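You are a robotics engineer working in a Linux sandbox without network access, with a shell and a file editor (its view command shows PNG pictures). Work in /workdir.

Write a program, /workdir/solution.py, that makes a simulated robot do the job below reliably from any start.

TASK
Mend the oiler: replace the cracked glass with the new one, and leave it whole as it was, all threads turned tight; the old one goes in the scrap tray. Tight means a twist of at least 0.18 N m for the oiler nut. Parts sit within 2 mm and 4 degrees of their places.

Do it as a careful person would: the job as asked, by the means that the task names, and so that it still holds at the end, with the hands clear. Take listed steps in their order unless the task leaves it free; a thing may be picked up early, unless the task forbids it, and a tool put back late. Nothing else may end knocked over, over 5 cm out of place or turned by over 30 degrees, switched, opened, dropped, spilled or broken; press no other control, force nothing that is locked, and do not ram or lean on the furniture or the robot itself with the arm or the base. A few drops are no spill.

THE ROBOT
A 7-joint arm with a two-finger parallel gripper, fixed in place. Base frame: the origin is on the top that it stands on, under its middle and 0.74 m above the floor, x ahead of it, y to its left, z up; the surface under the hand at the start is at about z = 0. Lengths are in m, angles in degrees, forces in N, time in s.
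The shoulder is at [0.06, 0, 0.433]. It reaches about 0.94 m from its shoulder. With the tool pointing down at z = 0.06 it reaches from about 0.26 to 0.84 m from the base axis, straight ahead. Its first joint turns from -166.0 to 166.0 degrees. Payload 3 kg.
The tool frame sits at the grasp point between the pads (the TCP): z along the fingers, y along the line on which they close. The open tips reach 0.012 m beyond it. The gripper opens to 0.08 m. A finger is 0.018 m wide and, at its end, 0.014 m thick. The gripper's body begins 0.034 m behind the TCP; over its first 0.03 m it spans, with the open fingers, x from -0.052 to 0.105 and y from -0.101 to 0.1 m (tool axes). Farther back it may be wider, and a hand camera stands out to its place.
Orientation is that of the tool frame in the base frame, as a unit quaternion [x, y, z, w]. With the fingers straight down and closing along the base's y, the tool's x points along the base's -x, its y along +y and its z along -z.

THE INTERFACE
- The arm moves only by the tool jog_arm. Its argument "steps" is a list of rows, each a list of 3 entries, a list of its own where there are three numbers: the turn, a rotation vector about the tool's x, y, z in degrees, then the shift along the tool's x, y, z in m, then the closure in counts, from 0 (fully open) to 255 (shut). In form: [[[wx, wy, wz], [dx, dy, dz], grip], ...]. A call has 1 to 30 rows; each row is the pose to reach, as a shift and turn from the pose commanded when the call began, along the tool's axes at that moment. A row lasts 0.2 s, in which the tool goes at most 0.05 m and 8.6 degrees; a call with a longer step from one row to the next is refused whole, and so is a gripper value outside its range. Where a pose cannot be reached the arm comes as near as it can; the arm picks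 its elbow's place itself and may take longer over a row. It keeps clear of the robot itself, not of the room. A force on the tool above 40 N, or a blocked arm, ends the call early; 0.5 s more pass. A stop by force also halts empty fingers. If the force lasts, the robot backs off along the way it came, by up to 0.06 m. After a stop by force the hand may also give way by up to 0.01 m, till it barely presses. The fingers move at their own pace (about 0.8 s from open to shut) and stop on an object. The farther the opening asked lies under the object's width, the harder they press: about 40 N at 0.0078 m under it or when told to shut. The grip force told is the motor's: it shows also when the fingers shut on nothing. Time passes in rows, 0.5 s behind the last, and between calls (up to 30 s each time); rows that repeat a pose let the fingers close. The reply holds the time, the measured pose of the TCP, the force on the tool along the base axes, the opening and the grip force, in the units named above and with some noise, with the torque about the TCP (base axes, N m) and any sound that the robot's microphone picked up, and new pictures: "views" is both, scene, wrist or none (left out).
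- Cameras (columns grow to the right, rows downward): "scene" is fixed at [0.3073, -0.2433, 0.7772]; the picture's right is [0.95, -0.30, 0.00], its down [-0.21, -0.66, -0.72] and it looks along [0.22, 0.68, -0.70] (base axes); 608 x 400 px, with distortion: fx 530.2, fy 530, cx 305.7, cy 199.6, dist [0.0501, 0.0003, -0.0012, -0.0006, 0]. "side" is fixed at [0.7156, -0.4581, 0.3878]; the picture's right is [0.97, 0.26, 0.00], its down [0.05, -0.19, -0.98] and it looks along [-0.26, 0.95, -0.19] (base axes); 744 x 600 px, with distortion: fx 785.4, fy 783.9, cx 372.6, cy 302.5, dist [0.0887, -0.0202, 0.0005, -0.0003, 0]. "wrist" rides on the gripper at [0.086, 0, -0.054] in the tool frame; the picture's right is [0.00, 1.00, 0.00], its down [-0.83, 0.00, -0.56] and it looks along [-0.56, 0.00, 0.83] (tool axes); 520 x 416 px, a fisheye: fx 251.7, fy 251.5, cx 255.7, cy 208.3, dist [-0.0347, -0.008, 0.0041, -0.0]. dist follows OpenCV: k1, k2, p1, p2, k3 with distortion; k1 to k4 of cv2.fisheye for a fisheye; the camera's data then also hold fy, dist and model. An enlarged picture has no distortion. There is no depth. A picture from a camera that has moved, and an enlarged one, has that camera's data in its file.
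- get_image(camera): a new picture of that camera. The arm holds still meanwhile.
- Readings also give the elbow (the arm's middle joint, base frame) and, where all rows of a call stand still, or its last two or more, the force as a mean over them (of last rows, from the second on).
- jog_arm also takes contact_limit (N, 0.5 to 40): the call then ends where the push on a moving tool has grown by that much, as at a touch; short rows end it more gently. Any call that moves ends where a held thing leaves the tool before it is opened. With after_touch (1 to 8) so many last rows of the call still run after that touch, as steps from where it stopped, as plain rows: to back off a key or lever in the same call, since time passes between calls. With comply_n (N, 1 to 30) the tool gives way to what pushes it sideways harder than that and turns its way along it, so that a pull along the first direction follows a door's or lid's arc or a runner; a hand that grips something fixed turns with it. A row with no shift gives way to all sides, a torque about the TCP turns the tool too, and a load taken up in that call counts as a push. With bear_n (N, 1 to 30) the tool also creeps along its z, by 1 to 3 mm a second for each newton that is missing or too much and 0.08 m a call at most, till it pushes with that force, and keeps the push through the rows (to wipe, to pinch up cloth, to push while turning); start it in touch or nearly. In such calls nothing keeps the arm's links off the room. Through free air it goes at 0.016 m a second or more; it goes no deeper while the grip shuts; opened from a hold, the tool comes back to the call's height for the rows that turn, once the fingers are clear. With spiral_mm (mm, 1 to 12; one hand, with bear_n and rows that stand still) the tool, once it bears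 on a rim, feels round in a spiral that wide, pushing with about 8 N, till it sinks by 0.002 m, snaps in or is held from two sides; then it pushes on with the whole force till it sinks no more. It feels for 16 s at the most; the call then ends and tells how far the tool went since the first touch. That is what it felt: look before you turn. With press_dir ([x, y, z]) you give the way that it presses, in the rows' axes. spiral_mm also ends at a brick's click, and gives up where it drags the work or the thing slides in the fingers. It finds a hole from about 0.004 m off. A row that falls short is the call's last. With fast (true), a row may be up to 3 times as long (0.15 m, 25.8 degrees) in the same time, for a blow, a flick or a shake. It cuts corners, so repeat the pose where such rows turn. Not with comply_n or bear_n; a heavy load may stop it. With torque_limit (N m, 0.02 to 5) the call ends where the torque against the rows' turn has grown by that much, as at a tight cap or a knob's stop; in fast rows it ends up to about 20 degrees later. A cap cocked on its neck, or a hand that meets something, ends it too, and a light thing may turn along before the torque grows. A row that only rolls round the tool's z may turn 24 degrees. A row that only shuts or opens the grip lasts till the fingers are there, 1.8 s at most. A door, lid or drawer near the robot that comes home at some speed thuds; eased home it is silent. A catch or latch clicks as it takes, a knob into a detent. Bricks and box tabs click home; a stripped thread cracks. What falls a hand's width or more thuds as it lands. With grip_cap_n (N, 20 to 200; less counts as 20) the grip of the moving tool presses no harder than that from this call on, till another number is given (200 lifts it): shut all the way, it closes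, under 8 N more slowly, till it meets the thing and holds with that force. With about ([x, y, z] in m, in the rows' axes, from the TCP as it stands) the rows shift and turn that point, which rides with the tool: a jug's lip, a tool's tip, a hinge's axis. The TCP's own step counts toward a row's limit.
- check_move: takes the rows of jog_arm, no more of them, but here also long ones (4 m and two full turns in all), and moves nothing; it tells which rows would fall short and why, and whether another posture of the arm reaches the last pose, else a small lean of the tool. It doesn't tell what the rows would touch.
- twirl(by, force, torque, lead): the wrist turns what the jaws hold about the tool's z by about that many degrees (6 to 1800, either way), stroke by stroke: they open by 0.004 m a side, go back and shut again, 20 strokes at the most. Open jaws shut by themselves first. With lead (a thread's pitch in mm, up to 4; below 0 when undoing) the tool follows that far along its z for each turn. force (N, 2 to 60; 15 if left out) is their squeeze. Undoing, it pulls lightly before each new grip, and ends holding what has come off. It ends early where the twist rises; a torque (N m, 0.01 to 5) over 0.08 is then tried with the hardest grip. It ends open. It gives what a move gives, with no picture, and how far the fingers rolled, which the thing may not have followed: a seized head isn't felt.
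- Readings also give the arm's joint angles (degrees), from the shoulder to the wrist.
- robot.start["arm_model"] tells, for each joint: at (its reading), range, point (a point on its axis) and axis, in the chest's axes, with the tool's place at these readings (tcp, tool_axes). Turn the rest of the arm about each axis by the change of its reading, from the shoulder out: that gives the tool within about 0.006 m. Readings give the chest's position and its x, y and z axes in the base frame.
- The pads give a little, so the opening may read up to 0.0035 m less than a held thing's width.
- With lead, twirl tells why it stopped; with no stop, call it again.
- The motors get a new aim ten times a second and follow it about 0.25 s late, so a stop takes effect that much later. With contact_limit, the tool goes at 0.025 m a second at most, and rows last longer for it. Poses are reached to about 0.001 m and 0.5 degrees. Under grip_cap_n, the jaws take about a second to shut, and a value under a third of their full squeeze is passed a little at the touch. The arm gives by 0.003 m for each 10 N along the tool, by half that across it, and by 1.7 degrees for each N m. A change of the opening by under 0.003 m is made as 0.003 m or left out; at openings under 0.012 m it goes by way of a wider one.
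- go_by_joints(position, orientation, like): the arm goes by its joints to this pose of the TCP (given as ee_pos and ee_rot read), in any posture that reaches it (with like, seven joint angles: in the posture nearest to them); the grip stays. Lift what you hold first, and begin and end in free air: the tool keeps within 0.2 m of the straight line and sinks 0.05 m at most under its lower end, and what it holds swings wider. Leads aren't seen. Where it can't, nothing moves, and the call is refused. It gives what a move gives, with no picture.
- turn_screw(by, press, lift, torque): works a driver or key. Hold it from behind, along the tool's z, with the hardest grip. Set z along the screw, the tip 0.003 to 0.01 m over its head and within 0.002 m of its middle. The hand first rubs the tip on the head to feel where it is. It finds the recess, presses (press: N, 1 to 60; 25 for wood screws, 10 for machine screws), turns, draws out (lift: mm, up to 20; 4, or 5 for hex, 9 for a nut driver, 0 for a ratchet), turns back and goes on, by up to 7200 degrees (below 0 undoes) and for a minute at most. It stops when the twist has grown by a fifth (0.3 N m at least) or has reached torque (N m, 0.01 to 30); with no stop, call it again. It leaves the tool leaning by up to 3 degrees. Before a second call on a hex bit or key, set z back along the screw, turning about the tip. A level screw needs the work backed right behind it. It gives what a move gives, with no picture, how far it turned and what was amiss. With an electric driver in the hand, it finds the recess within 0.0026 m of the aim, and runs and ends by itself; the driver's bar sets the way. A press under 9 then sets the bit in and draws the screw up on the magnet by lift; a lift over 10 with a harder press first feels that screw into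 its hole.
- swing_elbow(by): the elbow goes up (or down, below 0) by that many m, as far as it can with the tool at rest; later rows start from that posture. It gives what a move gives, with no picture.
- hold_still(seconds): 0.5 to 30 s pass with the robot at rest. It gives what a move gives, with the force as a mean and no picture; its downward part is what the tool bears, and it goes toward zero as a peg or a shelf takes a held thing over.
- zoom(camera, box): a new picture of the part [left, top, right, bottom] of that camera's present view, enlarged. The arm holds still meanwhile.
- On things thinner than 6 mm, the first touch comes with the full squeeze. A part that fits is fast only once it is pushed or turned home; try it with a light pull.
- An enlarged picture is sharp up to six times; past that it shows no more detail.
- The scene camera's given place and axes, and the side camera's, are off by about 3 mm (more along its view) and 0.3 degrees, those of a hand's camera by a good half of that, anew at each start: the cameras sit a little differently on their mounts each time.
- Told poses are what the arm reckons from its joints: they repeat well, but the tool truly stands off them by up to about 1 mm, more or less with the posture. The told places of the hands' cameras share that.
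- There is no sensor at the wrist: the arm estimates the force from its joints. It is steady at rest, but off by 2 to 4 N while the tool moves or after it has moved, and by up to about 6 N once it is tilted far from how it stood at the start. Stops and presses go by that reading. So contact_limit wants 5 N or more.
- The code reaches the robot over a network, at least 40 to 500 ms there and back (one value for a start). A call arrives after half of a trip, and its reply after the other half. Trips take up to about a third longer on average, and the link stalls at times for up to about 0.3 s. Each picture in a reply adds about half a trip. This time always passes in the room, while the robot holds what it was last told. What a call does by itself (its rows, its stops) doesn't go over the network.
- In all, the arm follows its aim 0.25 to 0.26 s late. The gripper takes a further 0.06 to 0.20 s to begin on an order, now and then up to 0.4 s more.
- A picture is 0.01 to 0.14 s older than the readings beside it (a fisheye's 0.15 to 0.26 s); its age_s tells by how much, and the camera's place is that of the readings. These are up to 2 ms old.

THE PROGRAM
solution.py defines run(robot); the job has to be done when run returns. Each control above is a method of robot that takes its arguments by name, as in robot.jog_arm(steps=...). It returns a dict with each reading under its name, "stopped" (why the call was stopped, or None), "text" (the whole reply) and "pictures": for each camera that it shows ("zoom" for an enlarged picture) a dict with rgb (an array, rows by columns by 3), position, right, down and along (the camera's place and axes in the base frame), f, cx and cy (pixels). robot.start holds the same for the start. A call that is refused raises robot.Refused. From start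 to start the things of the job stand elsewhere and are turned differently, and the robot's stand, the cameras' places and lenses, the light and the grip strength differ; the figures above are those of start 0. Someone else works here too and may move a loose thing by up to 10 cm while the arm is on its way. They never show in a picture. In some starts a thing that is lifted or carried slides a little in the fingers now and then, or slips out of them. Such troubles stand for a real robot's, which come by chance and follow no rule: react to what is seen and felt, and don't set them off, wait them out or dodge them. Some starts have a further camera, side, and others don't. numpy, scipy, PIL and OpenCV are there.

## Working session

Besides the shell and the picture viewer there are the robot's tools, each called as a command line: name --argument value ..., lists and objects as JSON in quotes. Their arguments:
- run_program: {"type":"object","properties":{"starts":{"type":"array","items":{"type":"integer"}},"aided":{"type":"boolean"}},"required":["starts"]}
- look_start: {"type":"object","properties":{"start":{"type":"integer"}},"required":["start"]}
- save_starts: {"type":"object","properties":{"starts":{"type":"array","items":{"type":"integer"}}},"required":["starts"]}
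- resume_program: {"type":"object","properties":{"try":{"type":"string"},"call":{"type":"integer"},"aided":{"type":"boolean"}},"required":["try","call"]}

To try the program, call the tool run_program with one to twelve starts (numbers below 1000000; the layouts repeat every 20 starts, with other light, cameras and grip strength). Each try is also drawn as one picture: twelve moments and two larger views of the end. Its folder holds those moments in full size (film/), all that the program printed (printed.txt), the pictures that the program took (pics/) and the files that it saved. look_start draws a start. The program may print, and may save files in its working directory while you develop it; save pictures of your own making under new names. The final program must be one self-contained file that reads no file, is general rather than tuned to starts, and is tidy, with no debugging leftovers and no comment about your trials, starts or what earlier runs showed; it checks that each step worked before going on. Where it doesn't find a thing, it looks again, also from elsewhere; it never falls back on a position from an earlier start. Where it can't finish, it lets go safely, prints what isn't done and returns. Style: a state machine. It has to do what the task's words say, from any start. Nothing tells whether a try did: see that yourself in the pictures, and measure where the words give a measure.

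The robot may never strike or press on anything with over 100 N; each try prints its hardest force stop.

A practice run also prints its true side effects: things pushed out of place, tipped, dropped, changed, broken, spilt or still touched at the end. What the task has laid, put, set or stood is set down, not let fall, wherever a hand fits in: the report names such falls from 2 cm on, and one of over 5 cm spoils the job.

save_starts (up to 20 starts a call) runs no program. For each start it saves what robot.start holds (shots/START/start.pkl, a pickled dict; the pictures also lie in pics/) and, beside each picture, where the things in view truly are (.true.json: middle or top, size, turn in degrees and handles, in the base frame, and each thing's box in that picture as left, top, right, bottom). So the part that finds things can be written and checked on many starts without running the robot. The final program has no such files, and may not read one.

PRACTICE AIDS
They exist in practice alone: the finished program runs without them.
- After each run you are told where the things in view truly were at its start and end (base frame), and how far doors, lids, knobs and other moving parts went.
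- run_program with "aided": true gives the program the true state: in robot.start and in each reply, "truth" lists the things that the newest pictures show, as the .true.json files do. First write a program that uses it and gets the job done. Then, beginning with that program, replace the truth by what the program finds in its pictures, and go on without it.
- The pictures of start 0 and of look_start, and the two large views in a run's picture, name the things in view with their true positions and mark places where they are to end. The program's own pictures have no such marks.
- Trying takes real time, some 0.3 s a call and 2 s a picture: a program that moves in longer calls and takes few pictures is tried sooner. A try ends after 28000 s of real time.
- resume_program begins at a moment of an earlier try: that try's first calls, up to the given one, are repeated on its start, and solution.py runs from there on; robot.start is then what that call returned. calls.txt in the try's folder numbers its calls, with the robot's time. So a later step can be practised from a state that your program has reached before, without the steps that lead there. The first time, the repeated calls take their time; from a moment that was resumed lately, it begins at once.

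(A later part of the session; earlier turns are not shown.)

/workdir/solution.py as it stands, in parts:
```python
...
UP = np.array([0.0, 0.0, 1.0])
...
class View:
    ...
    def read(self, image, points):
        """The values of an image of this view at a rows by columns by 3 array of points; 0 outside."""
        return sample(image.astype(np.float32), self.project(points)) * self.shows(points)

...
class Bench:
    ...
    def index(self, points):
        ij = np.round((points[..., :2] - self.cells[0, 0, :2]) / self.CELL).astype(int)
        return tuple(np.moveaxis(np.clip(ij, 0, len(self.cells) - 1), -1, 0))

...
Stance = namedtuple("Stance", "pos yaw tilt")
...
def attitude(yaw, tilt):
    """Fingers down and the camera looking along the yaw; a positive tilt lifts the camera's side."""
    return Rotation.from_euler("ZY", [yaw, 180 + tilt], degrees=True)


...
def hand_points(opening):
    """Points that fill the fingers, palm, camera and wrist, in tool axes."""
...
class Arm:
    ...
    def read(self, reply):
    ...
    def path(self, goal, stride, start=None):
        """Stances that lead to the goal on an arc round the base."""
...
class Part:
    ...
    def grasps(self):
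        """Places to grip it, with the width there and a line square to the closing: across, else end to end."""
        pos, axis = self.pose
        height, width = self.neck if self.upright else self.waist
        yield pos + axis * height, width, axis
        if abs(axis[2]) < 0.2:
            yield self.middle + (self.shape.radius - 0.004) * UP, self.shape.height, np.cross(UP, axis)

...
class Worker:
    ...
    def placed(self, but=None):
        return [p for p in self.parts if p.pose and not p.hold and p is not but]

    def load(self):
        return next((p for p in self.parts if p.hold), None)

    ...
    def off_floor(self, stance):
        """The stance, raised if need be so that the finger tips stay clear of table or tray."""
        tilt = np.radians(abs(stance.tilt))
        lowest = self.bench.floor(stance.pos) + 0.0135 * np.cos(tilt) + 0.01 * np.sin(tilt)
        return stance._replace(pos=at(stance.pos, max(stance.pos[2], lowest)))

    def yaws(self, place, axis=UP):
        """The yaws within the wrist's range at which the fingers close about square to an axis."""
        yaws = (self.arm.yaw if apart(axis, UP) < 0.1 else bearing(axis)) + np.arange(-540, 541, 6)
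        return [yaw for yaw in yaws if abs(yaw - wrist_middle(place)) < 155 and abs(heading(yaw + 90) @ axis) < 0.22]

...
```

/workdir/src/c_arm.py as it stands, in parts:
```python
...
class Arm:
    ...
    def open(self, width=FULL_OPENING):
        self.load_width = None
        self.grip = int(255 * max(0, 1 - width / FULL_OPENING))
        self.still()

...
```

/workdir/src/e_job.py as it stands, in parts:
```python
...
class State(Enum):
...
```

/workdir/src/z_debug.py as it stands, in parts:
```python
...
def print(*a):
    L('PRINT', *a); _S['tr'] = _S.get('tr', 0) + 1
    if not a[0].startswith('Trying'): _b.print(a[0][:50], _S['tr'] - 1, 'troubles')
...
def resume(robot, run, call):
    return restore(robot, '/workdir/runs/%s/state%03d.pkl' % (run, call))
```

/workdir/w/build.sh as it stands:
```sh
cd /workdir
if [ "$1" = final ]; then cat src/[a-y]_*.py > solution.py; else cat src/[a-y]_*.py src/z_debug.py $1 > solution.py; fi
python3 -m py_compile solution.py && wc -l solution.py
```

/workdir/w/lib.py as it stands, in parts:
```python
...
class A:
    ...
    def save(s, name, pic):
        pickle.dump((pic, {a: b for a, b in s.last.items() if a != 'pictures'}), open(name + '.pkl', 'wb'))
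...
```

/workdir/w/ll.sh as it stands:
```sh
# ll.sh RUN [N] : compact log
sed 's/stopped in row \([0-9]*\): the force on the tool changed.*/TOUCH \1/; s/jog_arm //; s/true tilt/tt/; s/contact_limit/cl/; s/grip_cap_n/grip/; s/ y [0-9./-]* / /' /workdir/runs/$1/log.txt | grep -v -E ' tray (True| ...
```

```bash
cd /workdir && cat src/a_vision.py src/b_bench.py
```

```text
"""Mend a drip oiler: take off nut and cover, swap the cracked glass for the new one, close it up.

The parts are bodies of revolution. They are found by fitting their outlines to pictures of the
hand camera, and every grip, release and seat is checked before the next state begins.
Lengths are in m and angles in degrees; part drawings are in mm.
"""
from collections import Counter, namedtuple
from contextlib import suppress
from enum import Enum
from itertools import product

import cv2
import numpy as np
from scipy import ndimage
from scipy.spatial.transform import Rotation

MM = 0.001
UP = np.array([0.0, 0.0, 1.0])

Pose = namedtuple("Pose", "pos axis")
Fit = namedtuple("Fit", "pose score evidence")


def unit(v):
    return v / np.linalg.norm(v, axis=-1, keepdims=True)


def heading(angle):
    return np.array([np.cos(np.radians(angle)), np.sin(np.radians(angle)), 0.0])


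def bearing(v):
    return np.degrees(np.arctan2(v[1], v[0]))


def at(xy, z):
    return np.array([xy[0], xy[1], z])


def apart(a, b):
    """Distance as seen from above."""
    return np.linalg.norm(np.asarray(a)[..., :2] - np.asarray(b)[..., :2], axis=-1)


def lean(axis):
    """Angle between an axis and the vertical."""
    return np.degrees(np.arccos(np.clip(axis[2], -1, 1)))


def directions(widest, step=15):
    """Axes about `step` apart that lean by up to `widest`."""
    axes = []
    for tip in np.radians(np.arange(0, widest + 1, step)):
        count = max(1, round(360 * np.sin(tip) / step))
        axes += [np.sin(tip) * heading(360 * k / count) + np.cos(tip) * UP for k in range(count)]
    return axes


def square_grid(half, step):
    """Level offsets that fill a square, as rows by columns by 3."""
    ticks = step * np.arange(-round(half / step), round(half / step) + 1)
    x, y = np.meshgrid(ticks, ticks, indexing="ij")
    return np.stack([x, y, np.zeros_like(x)], -1)


def box_points(*spans):
    """Points that fill a box, given by its three spans in mm."""
    grid = np.meshgrid(*(np.linspace(a, b, int(abs(b - a) / 12) + 2) for a, b in spans))
    return np.stack(grid, -1).reshape(-1, 3) * MM


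# ---------------------------------------------------------------- shapes

class Shape:
    """A body of revolution, drawn as polygons of (radius, height) in mm; its pose is at its foot."""

    CELL = 0.1

    def __init__(self, *polygons, clear=False):
        self.polygons = [np.array(p, float) for p in polygons]
        self.clear = clear
        corners = np.vstack(self.polygons)
        self.rings = corners[corners[:, 0] > 0] * MM
        self.walls = [np.array([a[0], a[1], b[1]]) * MM for p in self.polygons
                      for a, b in zip(p, np.roll(p, -1, 0)) if a[0] == b[0] and b[1] - a[1] > 2]
        self.radius, self.height = corners.max(0) * MM
        section = np.zeros((int(corners[:, 1].max() / self.CELL) + 5,
                            int(corners[:, 0].max() / self.CELL) + 3), np.uint8)
        for p in self.polygons:
            cv2.fillPoly(section, [np.round(p / self.CELL + [0, 2]).astype(np.int32)], 1)
        self.section = cv2.erode(section, np.ones((5, 5), np.uint8)).astype(bool)

    def raised(self, height):
        return [p + [0, height / MM] for p in self.polygons]

    def middle(self, pose):
        return pose.pos + pose.axis * self.height / 2

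    def extent(self, pose):
        """Heights of the lowest and of the highest point."""
        centres = pose.pos[2] + self.rings[:, 1] * pose.axis[2]
        spans = self.rings[:, 0] * np.linalg.norm(pose.axis[:2])
        return (centres - spans).min(), (centres + spans).max()

    def resting(self, place, axis):
        """The pose with that axis whose middle is over the place and whose lowest point is as high as it."""
        pose = Pose(place - axis * self.height / 2, axis)
        return Pose(pose.pos + UP * (place[2] - self.extent(pose)[0]), axis)

    def hides(self, pose, points):
        """Which points lie inside the opaque material."""
        if self.clear:
            return np.zeros(points.shape[:-1], bool)
        h = (points - pose.pos) @ pose.axis
        r = np.linalg.norm(points - pose.pos - h[..., None] * pose.axis, axis=-1)
        rows, cols = self.section.shape
        return self.section[np.clip(np.round(h / MM / self.CELL + 2), 0, rows - 1).astype(int),
                            np.clip(np.round(r / MM / self.CELL), 0, cols - 1).astype(int)]

    def outline(self, pose, view, step, hiders=()):
        """Points and tangents of the edges that the view can see."""
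        to_eye = view.eye - pose.pos
        across = to_eye - (to_eye @ pose.axis) * pose.axis + 1e-7 * np.cross(pose.axis, [1, 2, 3])
        u = unit(across)
        v = np.cross(pose.axis, u)
        points, tangents = [], []
        for r, h in self.rings:
            t = np.linspace(0, 2 * np.pi, max(10, int(2 * np.pi * r / step)), endpoint=False)[:, None]
            points.append(pose.pos + h * pose.axis + r * (np.cos(t) * u + np.sin(t) * v))
            tangents.append(np.cos(t) * v - np.sin(t) * u)
        for r, low, high in self.walls:
            c = r / np.linalg.norm(across)
            h = np.arange(low + step / 2, high, step)[:, None]
            for side in (1, -1) if c < 0.95 else ():
                points.append(pose.pos + h * pose.axis + r * (c * u + side * np.sqrt(1 - c * c) * v))
                tangents.append(np.tile(pose.axis, (len(h), 1)))
        points, tangents = np.vstack(points), np.vstack(tangents)
        reach = np.r_[0.5, 1.0, 1.7, np.arange(2.5, 90, 1.5)] * MM
        rays = points[:, None] + reach[:, None] * unit(view.eye - points)[:, None]
        hidden = self.hides(pose, rays) | view.hand_hides(rays)
        for shape, place in hiders:
            hidden |= shape.hides(place, rays)
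        seen = ~hidden.any(1)
        return points[seen], tangents[seen]


NUT = Shape([(5.3, 0), (8.5, 0), (9, 0.5), (9, 4), (13.6, 4), (14, 4.4), (14, 15.5), (13.65, 16), (4.7, 16),
             (4.2, 15.6), (4.2, 1)])
COVER = Shape([(27, 0), (29, 0), (29, 7.6), (27.6, 9), (11, 9), (11, 21), (10, 22), (4.9, 22), (4.5, 21.6),
               (4.5, 7.2), (5.7, 6), (25.5, 6), (25.5, 1.5)])
GLASS = Shape([(21.9, 0), (24.2, 0), (25, 0.8), (25, 54.2), (24.2, 55), (21.9, 55), (21.5, 54.6),
               (21.5, 0.4)], clear=True)
STEM = Shape([(0, 68), (4, 68), (4, 150.5), (2.9, 152), (0, 152)])
CUP = Shape([(0, 62), (29, 62), (29, 74), (27.1, 74), (25.6, 72.5), (25.6, 68), (0, 68)])

GLASS_SEAT, COVER_SEAT, COVER_SEAT_OVERTURNED, NUT_SEAT = 0.068, 0.117, 0.110, 0.139
BASE = {0.010: (0.075, 0.027), 0.016: (0.068, 0.008), 0.031: (0.038, 0.018), 0.045: (0.014, 0.036)}
PLATE_TOP = min(BASE)     # the oiler's base is made of boxes: their heights, with their half sizes
TRAY_HALF, TRAY_FLOOR, TRAY_RIM = (0.065, 0.055), 0.004, 0.022
HEAD = Shape(*COVER.raised(COVER_SEAT), *NUT.raised(NUT_SEAT))


# ---------------------------------------------------------------- pictures

class View:
    """A picture with its camera; `hand` is the tool's (position, rotation, opening) for the hand camera."""

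    def __init__(self, picture, hand=None, mount=np.zeros(6)):
        self.picture, self.hand = picture, hand
        self.rgb = cv2.GaussianBlur(picture["rgb"].astype(np.float32), (0, 0), 0.9)
        self.tone = np.sqrt(self.rgb + 8)
        self.remount(mount)
        slopes = np.linalg.norm(self.tone[2:, ::3] - self.tone[:-2, ::3], axis=-1) / 2
        self.grain = max(0.015, np.percentile(slopes[self.rgb[1:-1, ::3].max(-1) > 20], 35))
        hue, saturation, value = cv2.split(cv2.cvtColor(self.rgb / 255, cv2.COLOR_RGB2HSV))
        self.green = (hue > 62) & (hue < 170) & (saturation > 0.1) & (value > 0.08)
        self.brass = (hue > 26) & (hue <= 62) & (saturation + 0.4 * value > 0.66)
        self.red = ((hue < 15) | (hue > 345)) & (saturation > 0.35) & (value > 0.2)
        blueness = (self.rgb[..., 2] + 2) / (self.rgb[..., 1] + 2)
        usual = np.median(blueness[self.green] if self.green.mean() > 0.02 else blueness)
        self.yellow = self.brass | (blueness < 0.82 * usual) & (value > 0.12)

    def remount(self, mount):
        """Applies the hand camera's offset (shift and turn, in tool axes) from its told place."""
        self.eye = np.array(self.picture["position"], float)
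        self.axes = np.array([self.picture[k] for k in ("right", "down", "along")], float)
        if self.hand:
            rotation = self.hand[1]
            self.eye += rotation.apply(mount[:3])
            self.axes = Rotation.from_rotvec(rotation.apply(mount[3:])).apply(self.axes)

    def project(self, points):
        return project(self.picture, (points - self.eye) @ self.axes.T)

    def shows(self, points):
        """Which points fall in the picture."""
        rows, cols = self.rgb.shape[:2]
        uv = self.project(points)
        ahead = unit(points - self.eye) @ self.axes[2] > 0.5
        return ahead & (uv > 1).all(-1) & (uv < [cols - 2, rows - 2]).all(-1)

    def read(self, image, points):
        """The values of an image of this view at a rows by columns by 3 array of points; 0 outside."""
        return sample(image.astype(np.float32), self.project(points)) * self.shows(points)

    def yellow_shares(self, outline):
        """How much of an outline, and how much of a band round it, is brass or amber."""
        uv = self.project(outline)
        outside = cv2.fillConvexPoly(np.ones(self.yellow.shape, np.uint8), cv2.convexHull(uv.astype(np.int32)), 0)
        gap = cv2.distanceTransform(outside, cv2.DIST_L2, 3) * np.linalg.norm(outline[0] - self.eye)
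        band = np.abs(gap / self.picture["f"] - 5 * MM) < 3 * MM
        return self.read(self.yellow, outline[None]).mean(), (self.yellow & band).sum() / (band.sum() + 1)

    def detail(self):
        """Fine contrast, in units of the picture's usual one: this is how clear glass shows."""
        grey = self.tone.mean(-1)
        band = np.abs(cv2.GaussianBlur(grey, (0, 0), 0.7) - cv2.GaussianBlur(grey, (0, 0), 2.0))
        return np.minimum(band / (np.median(band[self.rgb.max(-1) > 20]) + 1e-3), 8)

    def hand_hides(self, points):
        """Which points lie inside the fingers or the palm."""
        if not self.hand:
            return np.zeros(points.shape[:-1], bool)
        position, rotation, opening = self.hand
        x, y, z = np.moveaxis((points - position) @ rotation.as_matrix(), -1, 0)
        out = np.abs(y) - opening / 2 - 0.75 * np.clip(-z - 0.009, 0, 0.018)
        finger = (np.abs(x) < 0.0105) & (out > 0) & (out < 0.016) & (z < 0.013) & (z > -0.04)
        palm = (np.abs(x) < 0.026) & (np.abs(y) < 0.1) & (z < -0.034) & (z > -0.1)
        return finger | palm

    def normals(self, points, tangents):
        """Pixel places of edge points and the edges' unit normals there."""
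        uv = self.project(points)
        along = unit(self.project(points + 1e-5 * tangents) - uv + 1e-12)
        return uv, along[:, ::-1] * [-1, 1]

    def edges_near(self, uv, normal, reach):
        """Offsets along the normals (px) and strengths (0 to 1) of the edges near the given places."""
        steps = np.arange(-reach - 2, reach + 3.0)
        line = uv[:, None] + steps[:, None] * normal[:, None]
        tone = np.mean([sample(self.tone, line + k * normal[:, None, ::-1] * [1, -1])
                        for k in (-4, -2, 0, 2, 4)], 0)
        slope = np.linalg.norm(tone[:, 2:] - tone[:, :-2], axis=-1) / 2
        before, here, after = slope[:, :-2], slope[:, 1:-1], slope[:, 2:]
        peak = (here >= before) & (here > after)
        shift = np.where(peak, (after - before) / (2 * np.maximum(2 * here - before - after, 1e-9)), 0)
        return steps[2:-2] + shift, peak * self.strength(here)

    def strength(self, slope):
        ratio = (slope / (1.6 * self.grain)) ** 4
        return ratio / (1 + ratio)

    def edge_maps(self, spread):
        """Edge strength for eight directions of the normal, spread over some pixels."""
        gx, gy = (cv2.Sobel(self.tone, cv2.CV_32F, *d) / 8 for d in ((1, 0), (0, 1)))
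        size = 2 * int(round(spread)) + 1
        disc = cv2.getStructuringElement(cv2.MORPH_ELLIPSE, (size, size))
        maps = []
        for angle in np.arange(8) * np.pi / 8:
            c, s = float(np.cos(angle)), float(np.sin(angle))
            line = np.zeros((7, 7), np.float32)
            cv2.line(line, (round(3 + 3 * s), round(3 - 3 * c)), (round(3 - 3 * s), round(3 + 3 * c)), 1)
            across, along = (np.linalg.norm(cv2.filter2D(g, -1, line / line.sum()), axis=-1)
                             for g in (gx * c + gy * s, gy * c - gx * s))
            strength = self.strength(np.maximum(across - along, 0)).astype(np.float32)
            maps.append(cv2.GaussianBlur(cv2.dilate(strength, disc), (0, 0), max(spread / 2, 0.5)))
        return np.array(maps)


def project(camera, q):
    """Pixel places of points given in the camera's axes."""
    x, y, z = np.moveaxis(q, -1, 0)
    k = camera.get("dist")
    if camera.get("model") == "fisheye":
        r = np.hypot(x, y) + 1e-12
        t = np.arctan2(r, z)
        scale = t * (1 + k[0] * t ** 2 + k[1] * t ** 4 + k[2] * t ** 6 + k[3] * t ** 8) / r
        u, v = x * scale, y * scale
    else:
        u, v = x / np.maximum(z, 1e-3), y / np.maximum(z, 1e-3)
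        if k is not None:
            r2 = np.minimum(u * u + v * v, 2)
            scale = 1 + k[0] * r2 + k[1] * r2 ** 2 + k[4] * r2 ** 3
            u, v = (u * scale + 2 * k[2] * u * v + k[3] * (r2 + 2 * u * u),
                    v * scale + 2 * k[3] * u * v + k[2] * (r2 + 2 * v * v))
    return np.stack([camera["f"] * u + camera["cx"], camera.get("fy", camera["f"]) * v + camera["cy"]], -1)


def sample(image, uv):
    """The image at a rows by columns by 2 array of pixel places."""
    return cv2.remap(image, uv.astype(np.float32), None, cv2.INTER_LINEAR, borderMode=cv2.BORDER_REPLICATE)


# ---------------------------------------------------------------- outline fitting

SEEN = 0.45          # share of an outline that must lie on edges


def edge_terms(shape, pose, view, reach, hiders):
    """For each visible edge point: how it moves in the picture (px per m), and the edges near it."""
    points, tangents = shape.outline(pose, view, 1.2 * MM, hiders)
    inside = view.shows(points)
    points, tangents = points[inside], tangents[inside]
    if len(points) < 20:
        return None
    uv, normal = view.normals(points, tangents)
    gain = np.stack([((view.project(points + 1e-5 * e) - uv) * normal).sum(1) for e in np.eye(3)], 1) / 1e-5
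    scale = np.median(np.linalg.norm(gain, axis=1))
    offsets, strengths = view.edges_near(uv, normal, int(np.ceil(reach * scale)) + 2)
    return points, gain, scale, offsets, strengths


def refine(shape, pose, views, slack, hiders=(), mount=None, blur=1.2 * MM):
    """Moves a pose until the shape's outline lies on the edges in the views.

    slack is how far the pose may be off: sideways, in height and in lean. A given mount of
    the hand camera is adjusted in place along with it.
    """
    free = 6 if mount is None else 12
    spread = np.r_[slack[0], slack[0], slack[1], [np.radians(slack[2])] * 3, [2 * MM] * 3, [0.003] * 3][:free]
    moved = np.zeros(free)
    for sigma in np.geomspace(blur, 0.12 * MM, 5):
        terms = [(view, edge_terms(shape, pose, view, 3 * sigma, hiders)) for view in views]
        terms = [(view, t) for view, t in terms if t]
        if not terms:
            return Fit(pose, 0.0, 0.0)
        pivot = shape.middle(pose)
        step = np.zeros(free)
        for _ in range(6):
            lhs, rhs = np.diag(spread ** -2), -moved / spread ** 2
            for view, (points, gain, scale, offsets, strengths) in terms:
                rows = [gain, np.cross(points - pivot, gain)]
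                if mount is not None:
                    tool = view.hand[1].as_matrix()
                    rows += [-gain @ tool, -np.cross(points - view.eye, gain) @ tool]
                rows = np.hstack(rows)
                width = max(sigma * scale, 0.7)
                near = strengths * np.exp(-0.5 * ((offsets - (rows @ step)[:, None]) / width) ** 2)
                total = near.sum(1) + 1e-9
                weight = total / (total + 0.15) / (4 * width) ** 2
                lhs += rows.T @ (rows * weight[:, None])
                rhs += rows.T @ (weight * (near * offsets).sum(1) / total)
            step = np.linalg.solve(lhs, rhs)
        moved += step
        axis = Rotation.from_rotvec(step[3:6]).apply(pose.axis)
        pose = Pose(pivot + step[:3] - axis * shape.height / 2, axis)
        if mount is not None:
            mount += step[6:]
            for view in views:
                view.remount(mount)
    return rate(shape, pose, views, hiders)


def best(fits):
    return max(fits, key=lambda fit: fit.evidence)


def rate(shape, pose, views, hiders=()):
    """How much of the outline lies on edges: as a share, and as a sum over the least that counts."""
    hits = []
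    for view in views:
        terms = edge_terms(shape, pose, view, 0.6 * MM, hiders)
        if terms:
            _, _, scale, offsets, strengths = terms
            hits.append((strengths * np.exp(-0.5 * (offsets / max(0.2 * MM * scale, 0.8)) ** 2)).max(1))
    hits = np.concatenate(hits) if hits else np.zeros(1)
    return Fit(pose, hits.mean(), (hits - SEEN).sum())


def scan(shape, poses, view, shifts, step, keep, hiders=()):
    """The few best of the given poses, each tried at all of the shifts."""
    scale = view.picture["f"] / np.linalg.norm(shape.middle(poses[0]) - view.eye)
    maps = view.edge_maps(0.5 * step * scale)
    maps -= np.array([cv2.blur(m, (int(10 * MM * scale) + 3,) * 2) for m in maps]) / 2
    limit = np.array(maps.shape[:0:-1]) - 1
    found = []
    for pose in poses:
        points, tangents = shape.outline(pose, view, max(3 * MM, 3 / scale), hiders)
        if len(points) < 10:
            continue
        _, normal = view.normals(points, tangents)
        bins = np.round(np.arctan2(normal[:, 1], normal[:, 0]) * 8 / np.pi).astype(int) % 8
        uv = np.round(view.project(points + shifts[:, None])).astype(int)
        inside = ((uv >= 0) & (uv <= limit)).all(-1)
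        uv = np.clip(uv, 0, limit)
        scores = (maps[bins, uv[..., 1], uv[..., 0]] * inside).mean(1)
        for _ in range(keep):
            best = scores.argmax()
            found.append((scores[best], Pose(pose.pos + shifts[best], pose.axis)))
            scores[np.linalg.norm(shifts - shifts[best], axis=1) < 2.5 * step] = -1
    return [pose for _, pose in sorted(found, key=lambda f: -f[0])[:keep]]


def search(shape, poses, views, half, slack, hiders=(), keep=4, rise=0.0):
    """The best fit near any of the poses: within `half` sideways and `rise` in height."""
    step = max(1.5 * MM, half / 14)
    levels = step * np.arange(-round(rise / step), round(rise / step) + 1)
    shifts = (square_grid(half, step) + levels[:, None, None, None] * UP).reshape(-1, 3)
    starts = scan(shape, poses, views[0], shifts, step, keep, hiders)
    fits = [refine(shape, start, views, slack, hiders, blur=0.8 * step) for start in starts]
    return best(fits) if fits else Fit(poses[0], 0.0, 0.0)


# ---------------------------------------------------------------- the bench

def ring(radius, z, count=8):
    return [at(radius * heading(angle), z) for angle in np.arange(count) * 360 / count]


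def peaks(scores, places, least, spacing):
    """The places of the local maxima above `least`, the best first."""
    top = (scores == ndimage.maximum_filter(scores, spacing)) & (scores > least)
    found = []
    for place in places[top][np.argsort(-scores[top])]:
        if all(apart(place, other) > 0.03 for other in found):
            found.append(place)
    return found


def inside(points, box, half):
    """How far points lie inside a level rectangle with that pose and those half sizes."""
    offset = points - box.pos
    return np.minimum(half[0] - np.abs(offset @ box.axis), half[1] - np.abs(offset @ np.cross(UP, box.axis)))


def calibrate(views, fits, mount):
    """Finds the oiler's axis and the hand camera's true mount from views of its head all round."""
    terms = np.vstack([np.hstack([np.eye(3)[:, :2], -view.hand[1].as_matrix()]) for view in views])
    rough = np.linalg.lstsq(terms, np.concatenate([fit.pose.pos for fit in fits]), rcond=None)[0]
    mount[:3] += rough[2:]
    for view in views:
        view.remount(mount)
    pose = refine(HEAD, Pose(at(rough, 0), UP), views, (0.01, 1e-5, 0.01), mount=mount).pose
    return at(pose.pos, 0), min(rate(HEAD, pose, [view]).score for view in views)


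def oiler_candidates(views):
    """Places where the views show a small brass head on a dark foot, the likeliest first."""
    grid = square_grid(0.88, 0.008)
    scores = np.zeros(grid.shape[:2])
    for view in views:
        def share(mask, offsets):
            return np.mean([view.read(mask, grid + offset) for offset in offsets], 0)

        dark = ~view.green & ~view.brass & (view.rgb.max(-1) < np.median(view.rgb.max(-1)))
        head = share(view.brass, ring(0.02, 0.125) + ring(0, 0.15, 1))
        alone = share(~view.brass, ring(0.07, 0.16))
        foot = share(dark, ring(0.02, 0.015)) * share(view.green, ring(0.1, 0))
        scores += head * alone ** 2 * (0.1 + foot)
    scores[np.abs(apart(grid, UP) - 0.56) > 0.3] = 0
    return peaks(ndimage.gaussian_filter(scores, 1), grid, 0.08, 9)


class Bench:
    """A map of the table round the oiler: what is bare, where the tray is, how high things stand."""

    CELL = 0.003

    def __init__(self, oiler):
        self.oiler = oiler
        self.cells = oiler + square_grid(0.51, self.CELL)
        self.bare = np.zeros(self.cells.shape[:2], bool)
        self.base, self.tray = Pose(oiler, heading(0)), None

    def index(self, points):
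        ij = np.round((points[..., :2] - self.cells[0, 0, :2]) / self.CELL).astype(int)
        return tuple(np.moveaxis(np.clip(ij, 0, len(self.cells) - 1), -1, 0))

    def in_sight(self, view, z):
        """Cells whose points at height z the view sees steeply, past the hand and past the oiler."""
        points = self.cells + z * UP
        seen = view.shows(points) & (apart(points, view.eye) < 1.1 * (view.eye[2] - z))
        seen &= (points - view.eye) @ (view.axes[1] - 0.25 * view.axes[2]) < 0
        for h in np.arange(0.04, 0.16, 0.01):
            seen &= apart(points + (view.eye - points) * (h - z) / (view.eye[2] - z), self.oiler) > 0.036
        return seen

    def note(self, view, load=None):
        """Takes in a picture from above; `load` is the middle of a part that hides some of it."""
        seen = self.in_sight(view, 0)
        if load is not None:
            rays, to_load = unit(self.cells - view.eye), load - view.eye
            seen &= np.linalg.norm(np.cross(rays, to_load), axis=-1) > 0.045
        rough = ndimage.gaussian_filter(view.read(view.detail(), self.cells), 3) > 2.3
        self.bare[seen] = ((view.read(view.green, self.cells) > 0.5) & ~rough)[seen]
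        patches, _ = ndimage.label(self.bare)
        self.bare &= np.isin(patches, patches[apart(self.cells, self.oiler) < 0.15])
        return self.find_tray(view)

    def find_base(self):
        """Takes the long way of the oiler's base from where the table round it is covered."""
        covered = ~self.bare & (np.abs(apart(self.cells, self.oiler) - 0.06) < 0.012)
        x, y, _ = (self.cells[covered] - self.oiler).T
        self.base = Pose(self.oiler, heading(bearing([np.sum(x * x - y * y), np.sum(2 * x * y)]) / 2))

    def find_tray(self, view):
        """Looks for a whole red rectangle of the tray's size; tells whether there was one."""
        red = view.read(view.red, self.cells + TRAY_RIM * UP) > 0.5
        labels, count = ndimage.label(ndimage.binary_opening(red, np.ones((2, 2))))
        for k in range(1, count + 1):
            spots = self.cells[labels == k][:, :2].astype(np.float32)
            centre, size, angle = cv2.minAreaRect(spots)
            corners = np.c_[cv2.boxPoints((centre, size, angle)), np.full(4, TRAY_RIM)]
            if (0.095 < min(size) and max(size) < 0.17 and view.shows(corners).all()
                    and len(spots) * self.CELL ** 2 > 0.5 * size[0] * size[1]):
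                self.tray = Pose(at(centre, TRAY_FLOOR), heading(angle + 90 * (size[1] > size[0])))
                return True
        return False

    def in_tray(self, points):
        """How far points lie inside the tray's outer edge."""
        return inside(points, self.tray, TRAY_HALF) if self.tray else np.full(np.shape(points)[:-1], -1.0)

    def on_oiler(self, point, within=0.035):
        return apart(point, self.oiler) < within and point[2] > GLASS_SEAT

    def floor(self, place):
        if inside(place, self.base, BASE[PLATE_TOP]) > 0:
            return PLATE_TOP
        return TRAY_FLOOR if self.in_tray(place) > 0 else 0.0

    def unknown(self):
        """The large patches not known to be table: clutter, the robot's stand, a wall behind the edge."""
        other = ~self.bare & (apart(self.cells, self.oiler) > 0.11) & (self.in_tray(self.cells) < -0.03)
        return ndimage.grey_opening(other, 31)

    def heights(self, parts):
        """How high things stand in each cell, with the given parts; unknown things count as tall."""
        to_oiler, in_tray = apart(self.cells, self.oiler), self.in_tray(self.cells)
        heights = 0.13 * self.unknown()
        heights[in_tray > -0.002] = TRAY_RIM
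        heights[in_tray > 0.007] = TRAY_FLOOR
        for top, half in BASE.items():
            heights[inside(self.cells, self.base, half) > 0] = top
        heights[to_oiler < CUP.radius] = CUP.height
        heights[to_oiler < STEM.radius] = STEM.height
        for part in parts:
            under = apart(self.cells, part.middle) < part.shape.radius + self.CELL
            heights[under] = np.maximum(heights[under], part.shape.extent(part.pose)[1])
        return heights

    def room(self, parts):
        """Distance of each cell from whatever is not bare table."""
        room = ndimage.distance_transform_edt(self.bare) * self.CELL
        for part in parts:
            room = np.minimum(room, apart(self.cells, part.middle) - part.shape.radius)
        return room

    def free_spot(self, parts, wanted):
        """A bare spot within easy reach, with the wanted room round it if there is any, near the oiler."""
        to_oiler = apart(self.cells, self.oiler)
        scores = np.minimum(np.minimum(self.room(parts), to_oiler - 0.06), wanted) - 0.15 * to_oiler
        scores -= np.maximum(np.abs(apart(self.cells, UP) - 0.54) - 0.13, 0)
        return self.best_cell(scores)

    def lookout(self, place):
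        """The spot nearest to a place that the hand can stand over, within easy reach and clear of any wall."""
        too_close = 0.15 - ndimage.distance_transform_edt(~self.unknown()) * self.CELL
        too_far = np.abs(apart(self.cells, SHOULDER) - 0.475) - 0.145
        return self.best_cell(-apart(self.cells, place) - 10 * (np.maximum(too_close, 0) + np.maximum(too_far, 0)))

    def best_cell(self, scores):
        return self.cells[np.unravel_index(scores.argmax(), scores.shape)].copy()

    def spots(self, view, yellow):
        """Places where the view shows something small, of brass or amber, or else of clear glass."""
        z, cue = 0.012, view.yellow
        if not yellow:
            opaque = ndimage.binary_opening(~view.green, np.ones((4, 4)))
            plain = ~ndimage.binary_dilation(opaque, iterations=5)
            z, cue = 0.035, np.maximum(view.detail() - 2, 0) * plain / 4
        cue = view.read(cue, self.cells + z * UP) * self.in_sight(view, z)
        scores = ndimage.gaussian_filter(cue, 5) - ndimage.gaussian_filter(cue, 15)
        on_table = ndimage.gaussian_filter(view.read(view.green | view.red, self.cells), 15) > 0.4
        in_reach = np.abs(apart(self.cells, UP) - 0.55) < 0.32
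        return peaks(scores * on_table * in_reach, self.cells, 0.06, 13)
```

```bash
cd /workdir && cat > w/x2.py <<'E'

def run(robot):
    j = resume(robot, '060_start93', 223)
    j.run(State.FIT_GLASS)
E
sh w/build.sh w/x2.py; ls runs/060_start93/state2*
```

```text
1593 solution.py
runs/060_start93/state205.pkl
runs/060_start93/state223.pkl
runs/060_start93/state265.pkl
runs/060_start93/state274.pkl
runs/060_start93/state283.pkl
runs/060_start93/state292.pkl
```

resume_program --try "060_start93" --call 223 --aided true

```text
start 93: the program ran to its end; ended at 900 s after 205 calls; force stops 0; side effects: none; picture: runs/073_start93/film.png
truly, at the start (base frame, m): glass middle [0.686, 0.124, 0.028], turned -3.0 degrees; oiler cover middle [0.55, 0.072, 0.128], turned -180.0 degrees; oiler nut middle [0.55, 0.072, 0.147], turned -180.0 degrees; cracked glass middle [0.55, 0.072, 0.096], turned -180.0 degrees; scrap tray top [0.727, 0.006, 0.004], turned -178.0 degrees
truly, at the end (base frame, m): glass middle [0.55, 0.072, 0.096], turned 115.0 degrees; oiler cover middle [0.55, 0.072, 0.128], turned -139.0 degrees; oiler nut middle [0.55, 0.072, 0.147], turned 135.0 degrees; cracked glass middle [0.726, 0.004, 0.032], turned 180.0 degrees; scrap tray top [0.727, 0.006, 0.004], turned -178.0 degrees; scrap tray middle [0.727, 0.006, 0.011], turned -178.0 degrees
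The oiler is mended, its nut took 0.29 N m, and th 0 troubles
```

```bash
cd /workdir && cat > w/x2.py <<'E'

def run(robot):
    j = resume(robot, '060_start96', 189)
    j.run(State.GATHER)
E
sh w/build.sh w/x2.py; ls runs/060_start96/state1*
```

```text
1593 solution.py
runs/060_start96/state105.pkl
runs/060_start96/state123.pkl
runs/060_start96/state183.pkl
runs/060_start96/state189.pkl
runs/060_start96/state190.pkl
```

resume_program --try "060_start96" --call 189 --aided true

```text
start 96: the program ran to its end; ended at 554 s after 91 calls; force stops 0; side effects: none; picture: runs/074_start96/film.png
truly, at the start (base frame, m): glass middle [0.485, 0.322, 0.028], turned -35.0 degrees; oiler cover middle [0.45, 0.178, 0.128], turned 0.0 degrees; oiler nut middle [0.45, 0.178, 0.147], turned 0.0 degrees; cracked glass middle [0.45, 0.178, 0.096], turned 0.0 degrees; scrap tray top [0.248, 0.261, 0.004], turned 12.0 degrees
truly, at the end (base frame, m): glass middle [0.487, 0.322, 0.028], turned -35.0 degrees; oiler cover middle [0.426, 0.04, 0.011], turned 0.0 degrees; oiler nut middle [0.472, 0.141, 0.015], turned -25.0 degrees; cracked glass middle [0.243, 0.256, 0.029], turned -22.0 degrees; scrap tray top [0.248, 0.261, 0.004], turned 12.0 degrees; scrap tray middle [0.248, 0.261, 0.011], turned 12.0 degrees
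Not done: lay all loose parts clear of the oiler;  15 troubles
```

```bash
cd /workdir && sh w/ll.sh 074_start96 24; ls runs/074_start96/pics | head -8; grep -n "slipped" -B12 runs/060_start96/log.txt | cut -c1-150 | head -40; cat w/stress.py
```

```text
   0.0 STATE GATHER #0 cpu 1
   0.0   stance None
   0.0 PRINT Trying to lay all loose parts clear of the oiler: there is no room for the hand at the nut.
 427.5 STATE GATHER #1 cpu 1
 427.5  find nut [472.5 140.3 14.9]
 442.9   v003 settle nut score 0.67 ev 59 [472.1 148.0 5.4] lean 39.2 ERR [0.3 1.9 -3.4] tt 141
 442.9   stance None
 442.9 PRINT Trying to lay all loose parts clear of the oiler: there is no room for the hand at the nut.
 447.4 STATE GATHER #12 cpu 5
 447.4  find nut [472.3 142.9 11.6]
 450.9   v005 settle nut score 0.65 ev 55 [472.0 147.8 5.3] lean 38.7 ERR [0.2 1.8 -3.5] tt 141
 450.9   stance None
 450.9 PRINT Trying to lay all loose parts clear of the oiler: there is no room for the hand at the nut.
 455.6 STATE GATHER #18 cpu 9
 455.6  find nut [472.2 142.8 11.5]
 459.1   v007 settle nut score 0.68 ev 91 [472.5 135.1 21.0] lean 140.6 ERR [0.4 -0.8 -0.2] tt 141
 459.1   stance None
 459.1 PRINT Trying to lay all loose parts clear of the oiler: there is no room for the hand at the nut.
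 463.8 STATE GATHER #24 cpu 13
 463.8  find nut [472.4 140.2 14.8]
 467.4   v009 settle nut score 0.66 ev 57 [472.1 147.9 5.4] lean 38.9 ERR [0.3 1.9 -3.3] tt 141
 467.4   stance None
 467.4 PRINT Trying to lay all loose parts clear of the oiler: there is no room for the hand at the nut.
 472.0 STATE GATHER #30 cpu 17
212_zoom.json
212_zoom.png
218_wrist.json
218_wrist.png
222_wrist.json
222_wrist.png
224_zoom.json
224_zoom.png
13- 132.1   v014 settle nut score 0.81 ev 97 [450.1 177.9 142.4] lean 0.0 y 0.91/0.40 ERR [0.1 -0.1 0.4] true tilt 0
14- 132.1   nut yaw -174.0
15- 201.7    #52 twirl {'by': -1080, 'force': 40, 'lead': -1.25} [450.1 178.3 160.6] w 42.3 F [0.5, 1.2, 1.5] g 0.1 tz -0.04  
16- 201.7 STATE UNSCREW #52 cpu 12
17- 210.7   v015 settle nut score 0.82 ev 99 [449.9 178.0 145.7] lean 0.0 y 0.90/0.38 ERR [-0.1 0.0 0.7] true tilt 0
18- 210.7   nut yaw 16.0
19- 215.7    #61 jog_arm {'grip_cap_n': 200} [449.8 177.7 159.7] w 27.1 F [0.5, 0.7, 0.5] g 32.8 tz -0.05  
20- 218.7    #62 jog_arm {'contact_limit': 10} [450.1 177.7 159.9] w 27.4 F [-0.6, 0.2, 1.4] g 32.5 tz 0.02  stopped in row 13: the force on the tool 
21- 245.8    #67 twirl {'by': -1080, 'force': 40, 'lead': -1.25} [450.0 178.5 166.0] w 26.9 F [-0.5, 0.8, 0.7] g 32.9 tz 0.01  it has come off its thr
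22- 245.8 STATE PARK_NUT #67 cpu 12
23- 245.8   stance [426.0 40.2 14.5] yaw 110 (59) tilt 0 open 47
24- 247.9 DROP nut [449.9 178.5 197.8]
25: 249.5 PRINT Trying to lay the nut aside: the part has slipped out of the fingers.
--
38- 296.9   v020 tray True [252.5 245.6 4.0]
39- 301.9    #101 jog_arm {'contact_limit': 6} [426.7 40.4 21.4] w 21.6 F [0.0, 0.4, 2.4] g 33.1 tz -0.03  stopped in row 13: the force on the tool ch
40- 305.7   v021 settle cover score 0.85 ev 234 [426.5 40.8 -0.1] lean 0.0 y 0.92/0.00 ERR [0.5 0.8 -0.1] true tilt 0
41- 305.7 STATE PARK_COVER #105 cpu 23
42- 305.7 STATE SCRAP #105 cpu 23
43- 305.7   stance [450.0 178.2 121.0] yaw 93 (24) tilt 0 open 70
44- 314.4   v022 settle cracked glass score 0.68 ev 216 [450.6 178.4 67.6] lean 0.1 y 0.77/0.26 ERR [-0.3 0.4 -0.9] true tilt 0
45- 320.6    #116 jog_arm {'contact_limit': 6} [450.4 178.5 120.6] w 70.6 F [0.3, -0.9, 1.2] g 0.2 tz -0.08  
46- 322.4    #117 jog_arm {'grip_cap_n': 25} [450.6 178.5 120.8] w 49.5 F [0.1, -1.1, 1.4] g 22.8 tz -0.09  
47- 322.4  picked cracked glass [0.0 0.0 53.2]
48- 322.4   stance [252.5 245.7 57.2] yaw 111 (15) tilt 0 open 70
49- 327.6 DROP cracked glass [272.2 244.6 221.0]
50: 330.4 PRINT Trying to put the cracked glass in the scrap tray: the part has slipped out of the fingers.

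# practice only: drops of my own, to exercise the recoveries
def run(robot):
    rng = np.random.default_rng(int(robot.start['pictures']['wrist']['rgb'].sum()))
    r = _R(robot); j = Job(r); st = {'fuse': None, 'left': 4, 'done': Counter()}
    call0 = Arm.call
    def call(s, control, **k):
        part = j.load()
        if not (part and s.load_width): st['fuse'] = None
        elif control == 'jog_arm' and len(k) == 1 and s.grip == 255:
            key = (part.name, j.new.pose is not None and j.bench.on_oiler(j.new.middle))
            if st['fuse'] is None:
                st['fuse'] = rng.integers(1, 36) if st['left'] and not st['done'][key] and rng.random() < PROB[part.name] else 10 ** 6
            rows = k['steps']
            if st['fuse'] < len(rows):
                n = st['fuse']; g = int(255 * max(0, 1 - (s.load_width + 0.008) / 0.08))
                rows = rows[:n] + [[a, b, g] for a, b, _ in rows[n:n + 3]]
                s.read(r.jog_arm(steps=rows)); st['left'] -= 1; st['done'][key] += 1
                L('DROP', part.name, _f(s.pos))
                k = dict(steps=[[[0, 0, 0], [0, 0, 0], 255]] * 2)
            else: st['fuse'] -= len(rows)
        return call0(s, control, **k)
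    Arm.call = call
    j.run()
PROB = {'nut': 0.5, 'cover': 0.6, 'cracked glass': 0.6, 'new glass': 0.6}
```

```bash
cd /workdir && python3 -c "
from PIL import Image
import glob
fs=sorted(glob.glob('runs/074_start96/pics/*.png'))
print(fs[:8])
ims=[Image.open(f).convert('RGB').resize((500,420)) for f in [fs[1],fs[3],fs[7]]]
o=Image.new('RGB',(1500,420))
for i,m in enumerate(ims): o.paste(m,(500*i,0))
o.save('/tmp/a.png')"
```

```text
['runs/074_start96/pics/212_zoom.png', 'runs/074_start96/pics/218_wrist.png', 'runs/074_start96/pics/222_wrist.png', 'runs/074_start96/pics/224_zoom.png', 'runs/074_start96/pics/229_wrist.png', 'runs/074_start96/pics/231_zoom.png', 'runs/074_start96/pics/235_wrist.png', 'runs/074_start96/pics/237_zoom.png']
```

View /tmp/a.png

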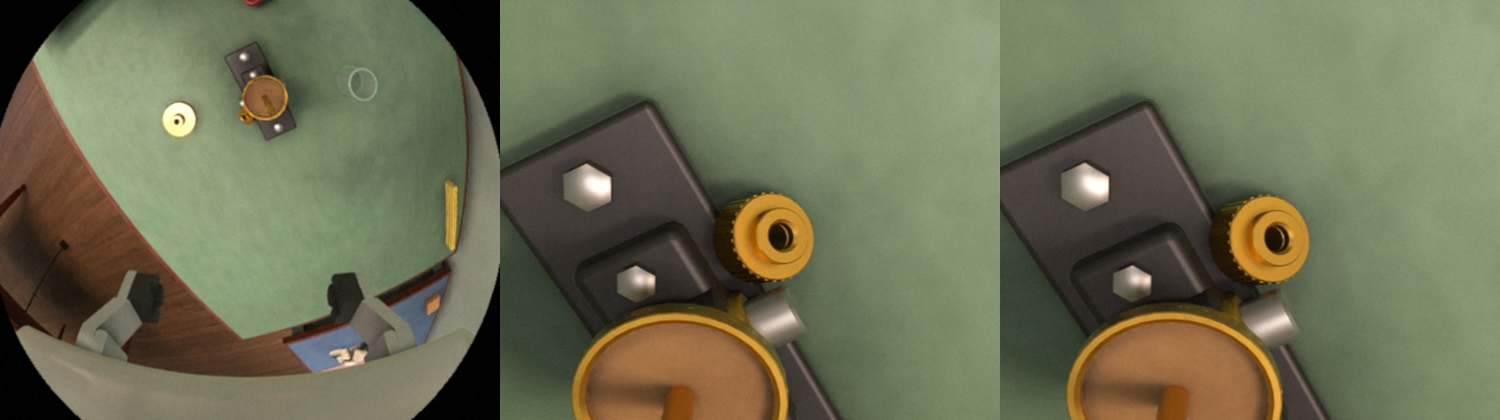

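```bash
cd /workdir && cat w/env.py; cat > /tmp/t.py <<'E'
import os; os.chdir('/tmp')
exec(open('/workdir/solution.py').read())
import pickle
class R:
    Refused=KeyError
    start=pickle.load(open('/workdir/shots/0/start.pkl','rb')) if os.path.exists('/workdir/shots/0/start.pkl') else None
    def hold_still(s,**k): return s.start
    def check_move(s,**k): return {'text':'ok'}
j=resume(R(),'060_start96',189)
print(j.nut.pose, j.bench.base, j.bench.oiler)
part=j.nut; bench=j.bench
heights = bench.heights(j.placed(but=part)); g=ndimage.maximum_filter(heights,3)
c,w,line=next(part.grasps())
for play in (0.02,0.01):
  hand=hand_points(w+play)
  for yaw in j.yaws(c,line):
    row=[]
    for tilt in (-30,-15,30,38,45,50,55):
        n=[]
        for lift in (0,0.003,0.006,0.009):
            s=j.off_floor(Stance(c+lift*UP,yaw,tilt)); p=s.pos+attitude(yaw,tilt).apply(hand)
            n.append(int((g[bench.index(p)]>p[:,2]).sum()))
        row.append(n)
    print(round(yaw),row)
E
python3 /tmp/t.py
```

```text
import sys,pickle,time,glob,json,os
os.chdir('/workdir')
for f in sorted(glob.glob('src/[a-y]_*.py')): exec(compile(open(f).read(),f,'exec'))
np.set_printoptions(precision=2,suppress=True,linewidth=170)
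def view(f,mount=np.zeros(6)):
    p,l=pickle.load(open(f,'rb'))
    return View(p,(np.array(l['ee_pos']),Rotation.from_quat(l['ee_rot']),l['width']),mount)
def draw(v,shape,pose,hiders=(),k=1,im=None):
    if im is None: im=cv2.resize(v.picture['rgb'][:,:,::-1].copy(),None,fx=k,fy=k,interpolation=cv2.INTER_CUBIC)
    for u in v.project(shape.outline(pose,v,1.5*MM,hiders)[0]): cv2.circle(im,tuple(np.round((u+0.5)*k-0.5).astype(int).tolist()),0 if k<2 else 1,(255,0,255),-1)
    return im
def start_truth(s):
    T={}
    for f in glob.glob(f'shots/{s}/pics/*.true.json'):
        for t in json.load(open(f))['things']: T[t['name']]=t
    return T
def montage(ims,cols,H=None):
    if H: ims=[cv2.resize(im,(int(im.shape[1]*H/im.shape[0]),H),interpolation=cv2.INTER_AREA if H<im.shape[0] else cv2.INTER_CUBIC) for im in ims]
    rows=[np.hstack(ims[j:j+cols]) for j in range(0,len(ims),cols)]
    W=max(r.shape[1] for r in rows)
    cv2.imwrite('w/v.png',np.vstack([np.pad(r,((0,0),(0,W-r.shape[1]),(0,0))) for r in rows]))
def lv(run,n):
    p,h,m,T=pickle.load(open(f'runs/{run}/v{n:03d}.pkl','rb'))
    p['rgb']=cv2.imdecode(p['rgb'],1)
    return View(p,h and (h[0],Rotation.from_quat(h[1]),h[2]),m),T
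def raw(v,k=1): return cv2.resize(v.picture['rgb'][:,:,::-1].copy(),None,fx=k,fy=k,interpolation=cv2.INTER_CUBIC)
import re
def dataset(runs,name,kinds=('settle','hold'),least=0.5):
    out={}
    for r in runs:
        for l in open(f'runs/{r}/log.txt'):
            m=re.search(r'v(\d+) (settle|hold) '+name+r' .*',l)
            if not m or m.group(2) not in kinds: continue
            if float(re.search(r'score ([\d.]+)',l).group(1))<least: continue
            if m.group(2)=='settle' and float(re.search(r'lean ([\d.]+)',l).group(1))>2: continue
            p=re.search(r'ev -?\d+ \[(.*?)\]' if m.group(2)=='settle' else r' at \[(.*?)\]',l).group(1)
            out[r,int(m.group(1))]=(m.group(2),np.array(p.split(),float)*MM)
    return [(k,kind,p,*lv(*k)) for k,(kind,p) in out.items()]
def state_of(run,k=-1):
    d=pickle.load(open(sorted(glob.glob(f'runs/{run}/state*.pkl'),key=lambda f:int(f.split('state')[-1][:-4]))[k],'rb'))
    class A: pass
    import unittest.mock as um
    with um.patch.dict(globals(),{'Arm':lambda r:A()}): w=Job(None)
    w.bench=Bench(d['bench']['oiler']); vars(w.bench).update(d['bench']); w.bench.tray=w.bench.tray and Pose(*w.bench.tray); w.bench.base=Pose(*w.bench.base)
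    if 'base' not in d['bench']: w.bench.find_base()
    for p,(a,b,c) in zip(w.parts,d['parts']): p.pose,p.hold,p.lost_at=a and Pose(*a),b and Pose(*b),c
    w.arm.yaw=90; w.arm.reaches=lambda s:True; w.arm.width=0.05
    return w
def hmap(w,but=None,half=90,k=2):
    h=w.bench.heights(w.placed(but=but)); im=cv2.applyColorMap((np.sqrt(h/0.155)*255).astype(np.uint8),cv2.COLORMAP_VIRIDIS)
    im[~w.bench.bare&(h==0)]=90
    if but: cv2.circle(im,tuple(int(x) for x in w.bench.index(but.middle)[::-1]),int(but.shape.radius/0.003),(0,0,255),1)
    c=len(im)//2; return cv2.resize(im[c-half:c+half,c-half:c+half][::-1,::-1],None,fx=k,fy=k,interpolation=cv2.INTER_NEAREST)Traceback (most recent call last):
  File "/tmp/t.py", line 10, in <module>
    print(j.nut.pose, j.bench.base, j.bench.oiler)
    ~~~~~^^^^^^^^^^^^^^^^^^^^^^^^^^^^^^^^^^^^^^^^^
  File "<string>", line 1583, in print
AttributeError: 'Pose' object has no attribute 'startswith'
```

```bash
cd /workdir && sed -i 's/^import pickle$/import pickle; print=_b.print/' /tmp/t.py && python3 /tmp/t.py | tr -d ',' 
```

```text
Pose(pos=array([0.47254964 0.13522288 0.02102236]) axis=array([-4.55571426e-04  6.37125145e-01 -7.70760236e-01])) Pose(pos=array([0.45001909 0.1781925  0.        ]) axis=array([0.99992236 0.01246097 0.        ])) [0.45001909 0.1781925  0.        ]
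-90 [[145 145 141 131] [108 108 102 96] [27 27 27 26] [24 24 24 21] [22 22 22 19] [30 30 22 22] [31 31 28 26]]
-84 [[124 124 120 109] [90 90 86 83] [30 30 30 27] [31 31 31 28] [23 23 23 20] [25 25 18 18] [25 25 22 22]]
-78 [[114 114 110 99] [80 80 75 73] [24 24 24 21] [26 26 26 23] [19 19 19 16] [21 21 14 14] [21 21 18 18]]
-72 [[112 112 108 98] [79 79 74 72] [30 30 30 27] [30 30 30 26] [17 17 17 13] [20 20 11 11] [22 22 16 15]]
72 [[84 84 74 70] [80 80 74 72] [163 163 157 152] [159 159 158 149] [163 163 162 160] [175 175 175 156] [183 183 178 165]]
78 [[64 64 56 53] [69 69 64 62] [167 167 161 155] [172 172 172 161] [173 173 172 170] [187 187 187 170] [191 191 187 174]]
84 [[53 53 46 44] [64 64 61 56] [170 170 164 155] [178 178 178 165] [177 177 176 173] [193 193 193 176] [201 201 195 182]]
90 [[40 40 35 34] [57 57 54 47] [179 179 172 161] [189 189 189 177] [191 191 189 187] [208 208 208 190] [211 211 207 195]]
96 [[29 29 26 23] [54 54 51 44] [164 164 157 144] [184 184 182 168] [188 188 183 179] [199 199 196 179] [210 210 204 189]]
102 [[22 22 19 16] [51 51 48 41] [162 162 154 140] [171 171 169 158] [184 184 179 174] [201 201 197 179] [210 210 203 188]]
108 [[24 24 20 17] [50 50 46 40] [168 168 161 148] [176 176 174 162] [188 188 183 177] [200 200 196 181] [213 213 205 190]]
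-90 [[148 148 144 133] [111 111 105 99] [29 29 29 27] [25 25 25 22] [23 23 23 20] [31 31 23 23] [31 31 28 26]]
-84 [[131 131 127 115] [95 95 91 88] [31 31 31 28] [33 33 33 30] [24 24 24 21] [26 26 19 19] [26 26 23 23]]
-78 [[124 124 120 108] [88 88 83 81] [29 29 29 26] [31 31 31 28] [23 23 23 20] [25 25 18 18] [25 25 22 22]]
-72 [[120 120 116 106] [82 82 77 75] [31 31 31 28] [31 31 31 28] [19 19 19 16] [23 23 16 16] [26 26 20 20]]
72 [[86 86 76 72] [81 81 75 73] [165 165 159 154] [159 159 158 149] [163 163 162 160] [175 175 175 156] [184 184 179 166]]
78 [[67 67 59 55] [74 74 69 66] [168 168 162 156] [173 173 173 162] [174 174 173 171] [188 188 188 171] [191 191 187 174]]
84 [[55 55 48 45] [66 66 63 58] [172 172 166 157] [178 178 178 166] [178 178 177 174] [193 193 193 176] [202 202 196 183]]
90 [[42 42 37 35] [60 60 57 49] [182 182 175 163] [192 192 192 180] [194 194 192 190] [211 211 211 193] [214 214 210 198]]
96 [[30 30 27 24] [55 55 52 44] [171 171 164 150] [189 189 187 173] [193 193 188 184] [205 205 202 185] [213 213 208 194]]
102 [[27 27 24 21] [56 56 53 45] [172 172 164 149] [180 180 178 166] [195 195 190 185] [212 212 209 191] [217 217 211 197]]
108 [[25 25 21 18] [53 53 49 44] [176 176 169 156] [184 184 182 169] [195 195 190 184] [210 210 205 190] [221 221 213 197]]
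```

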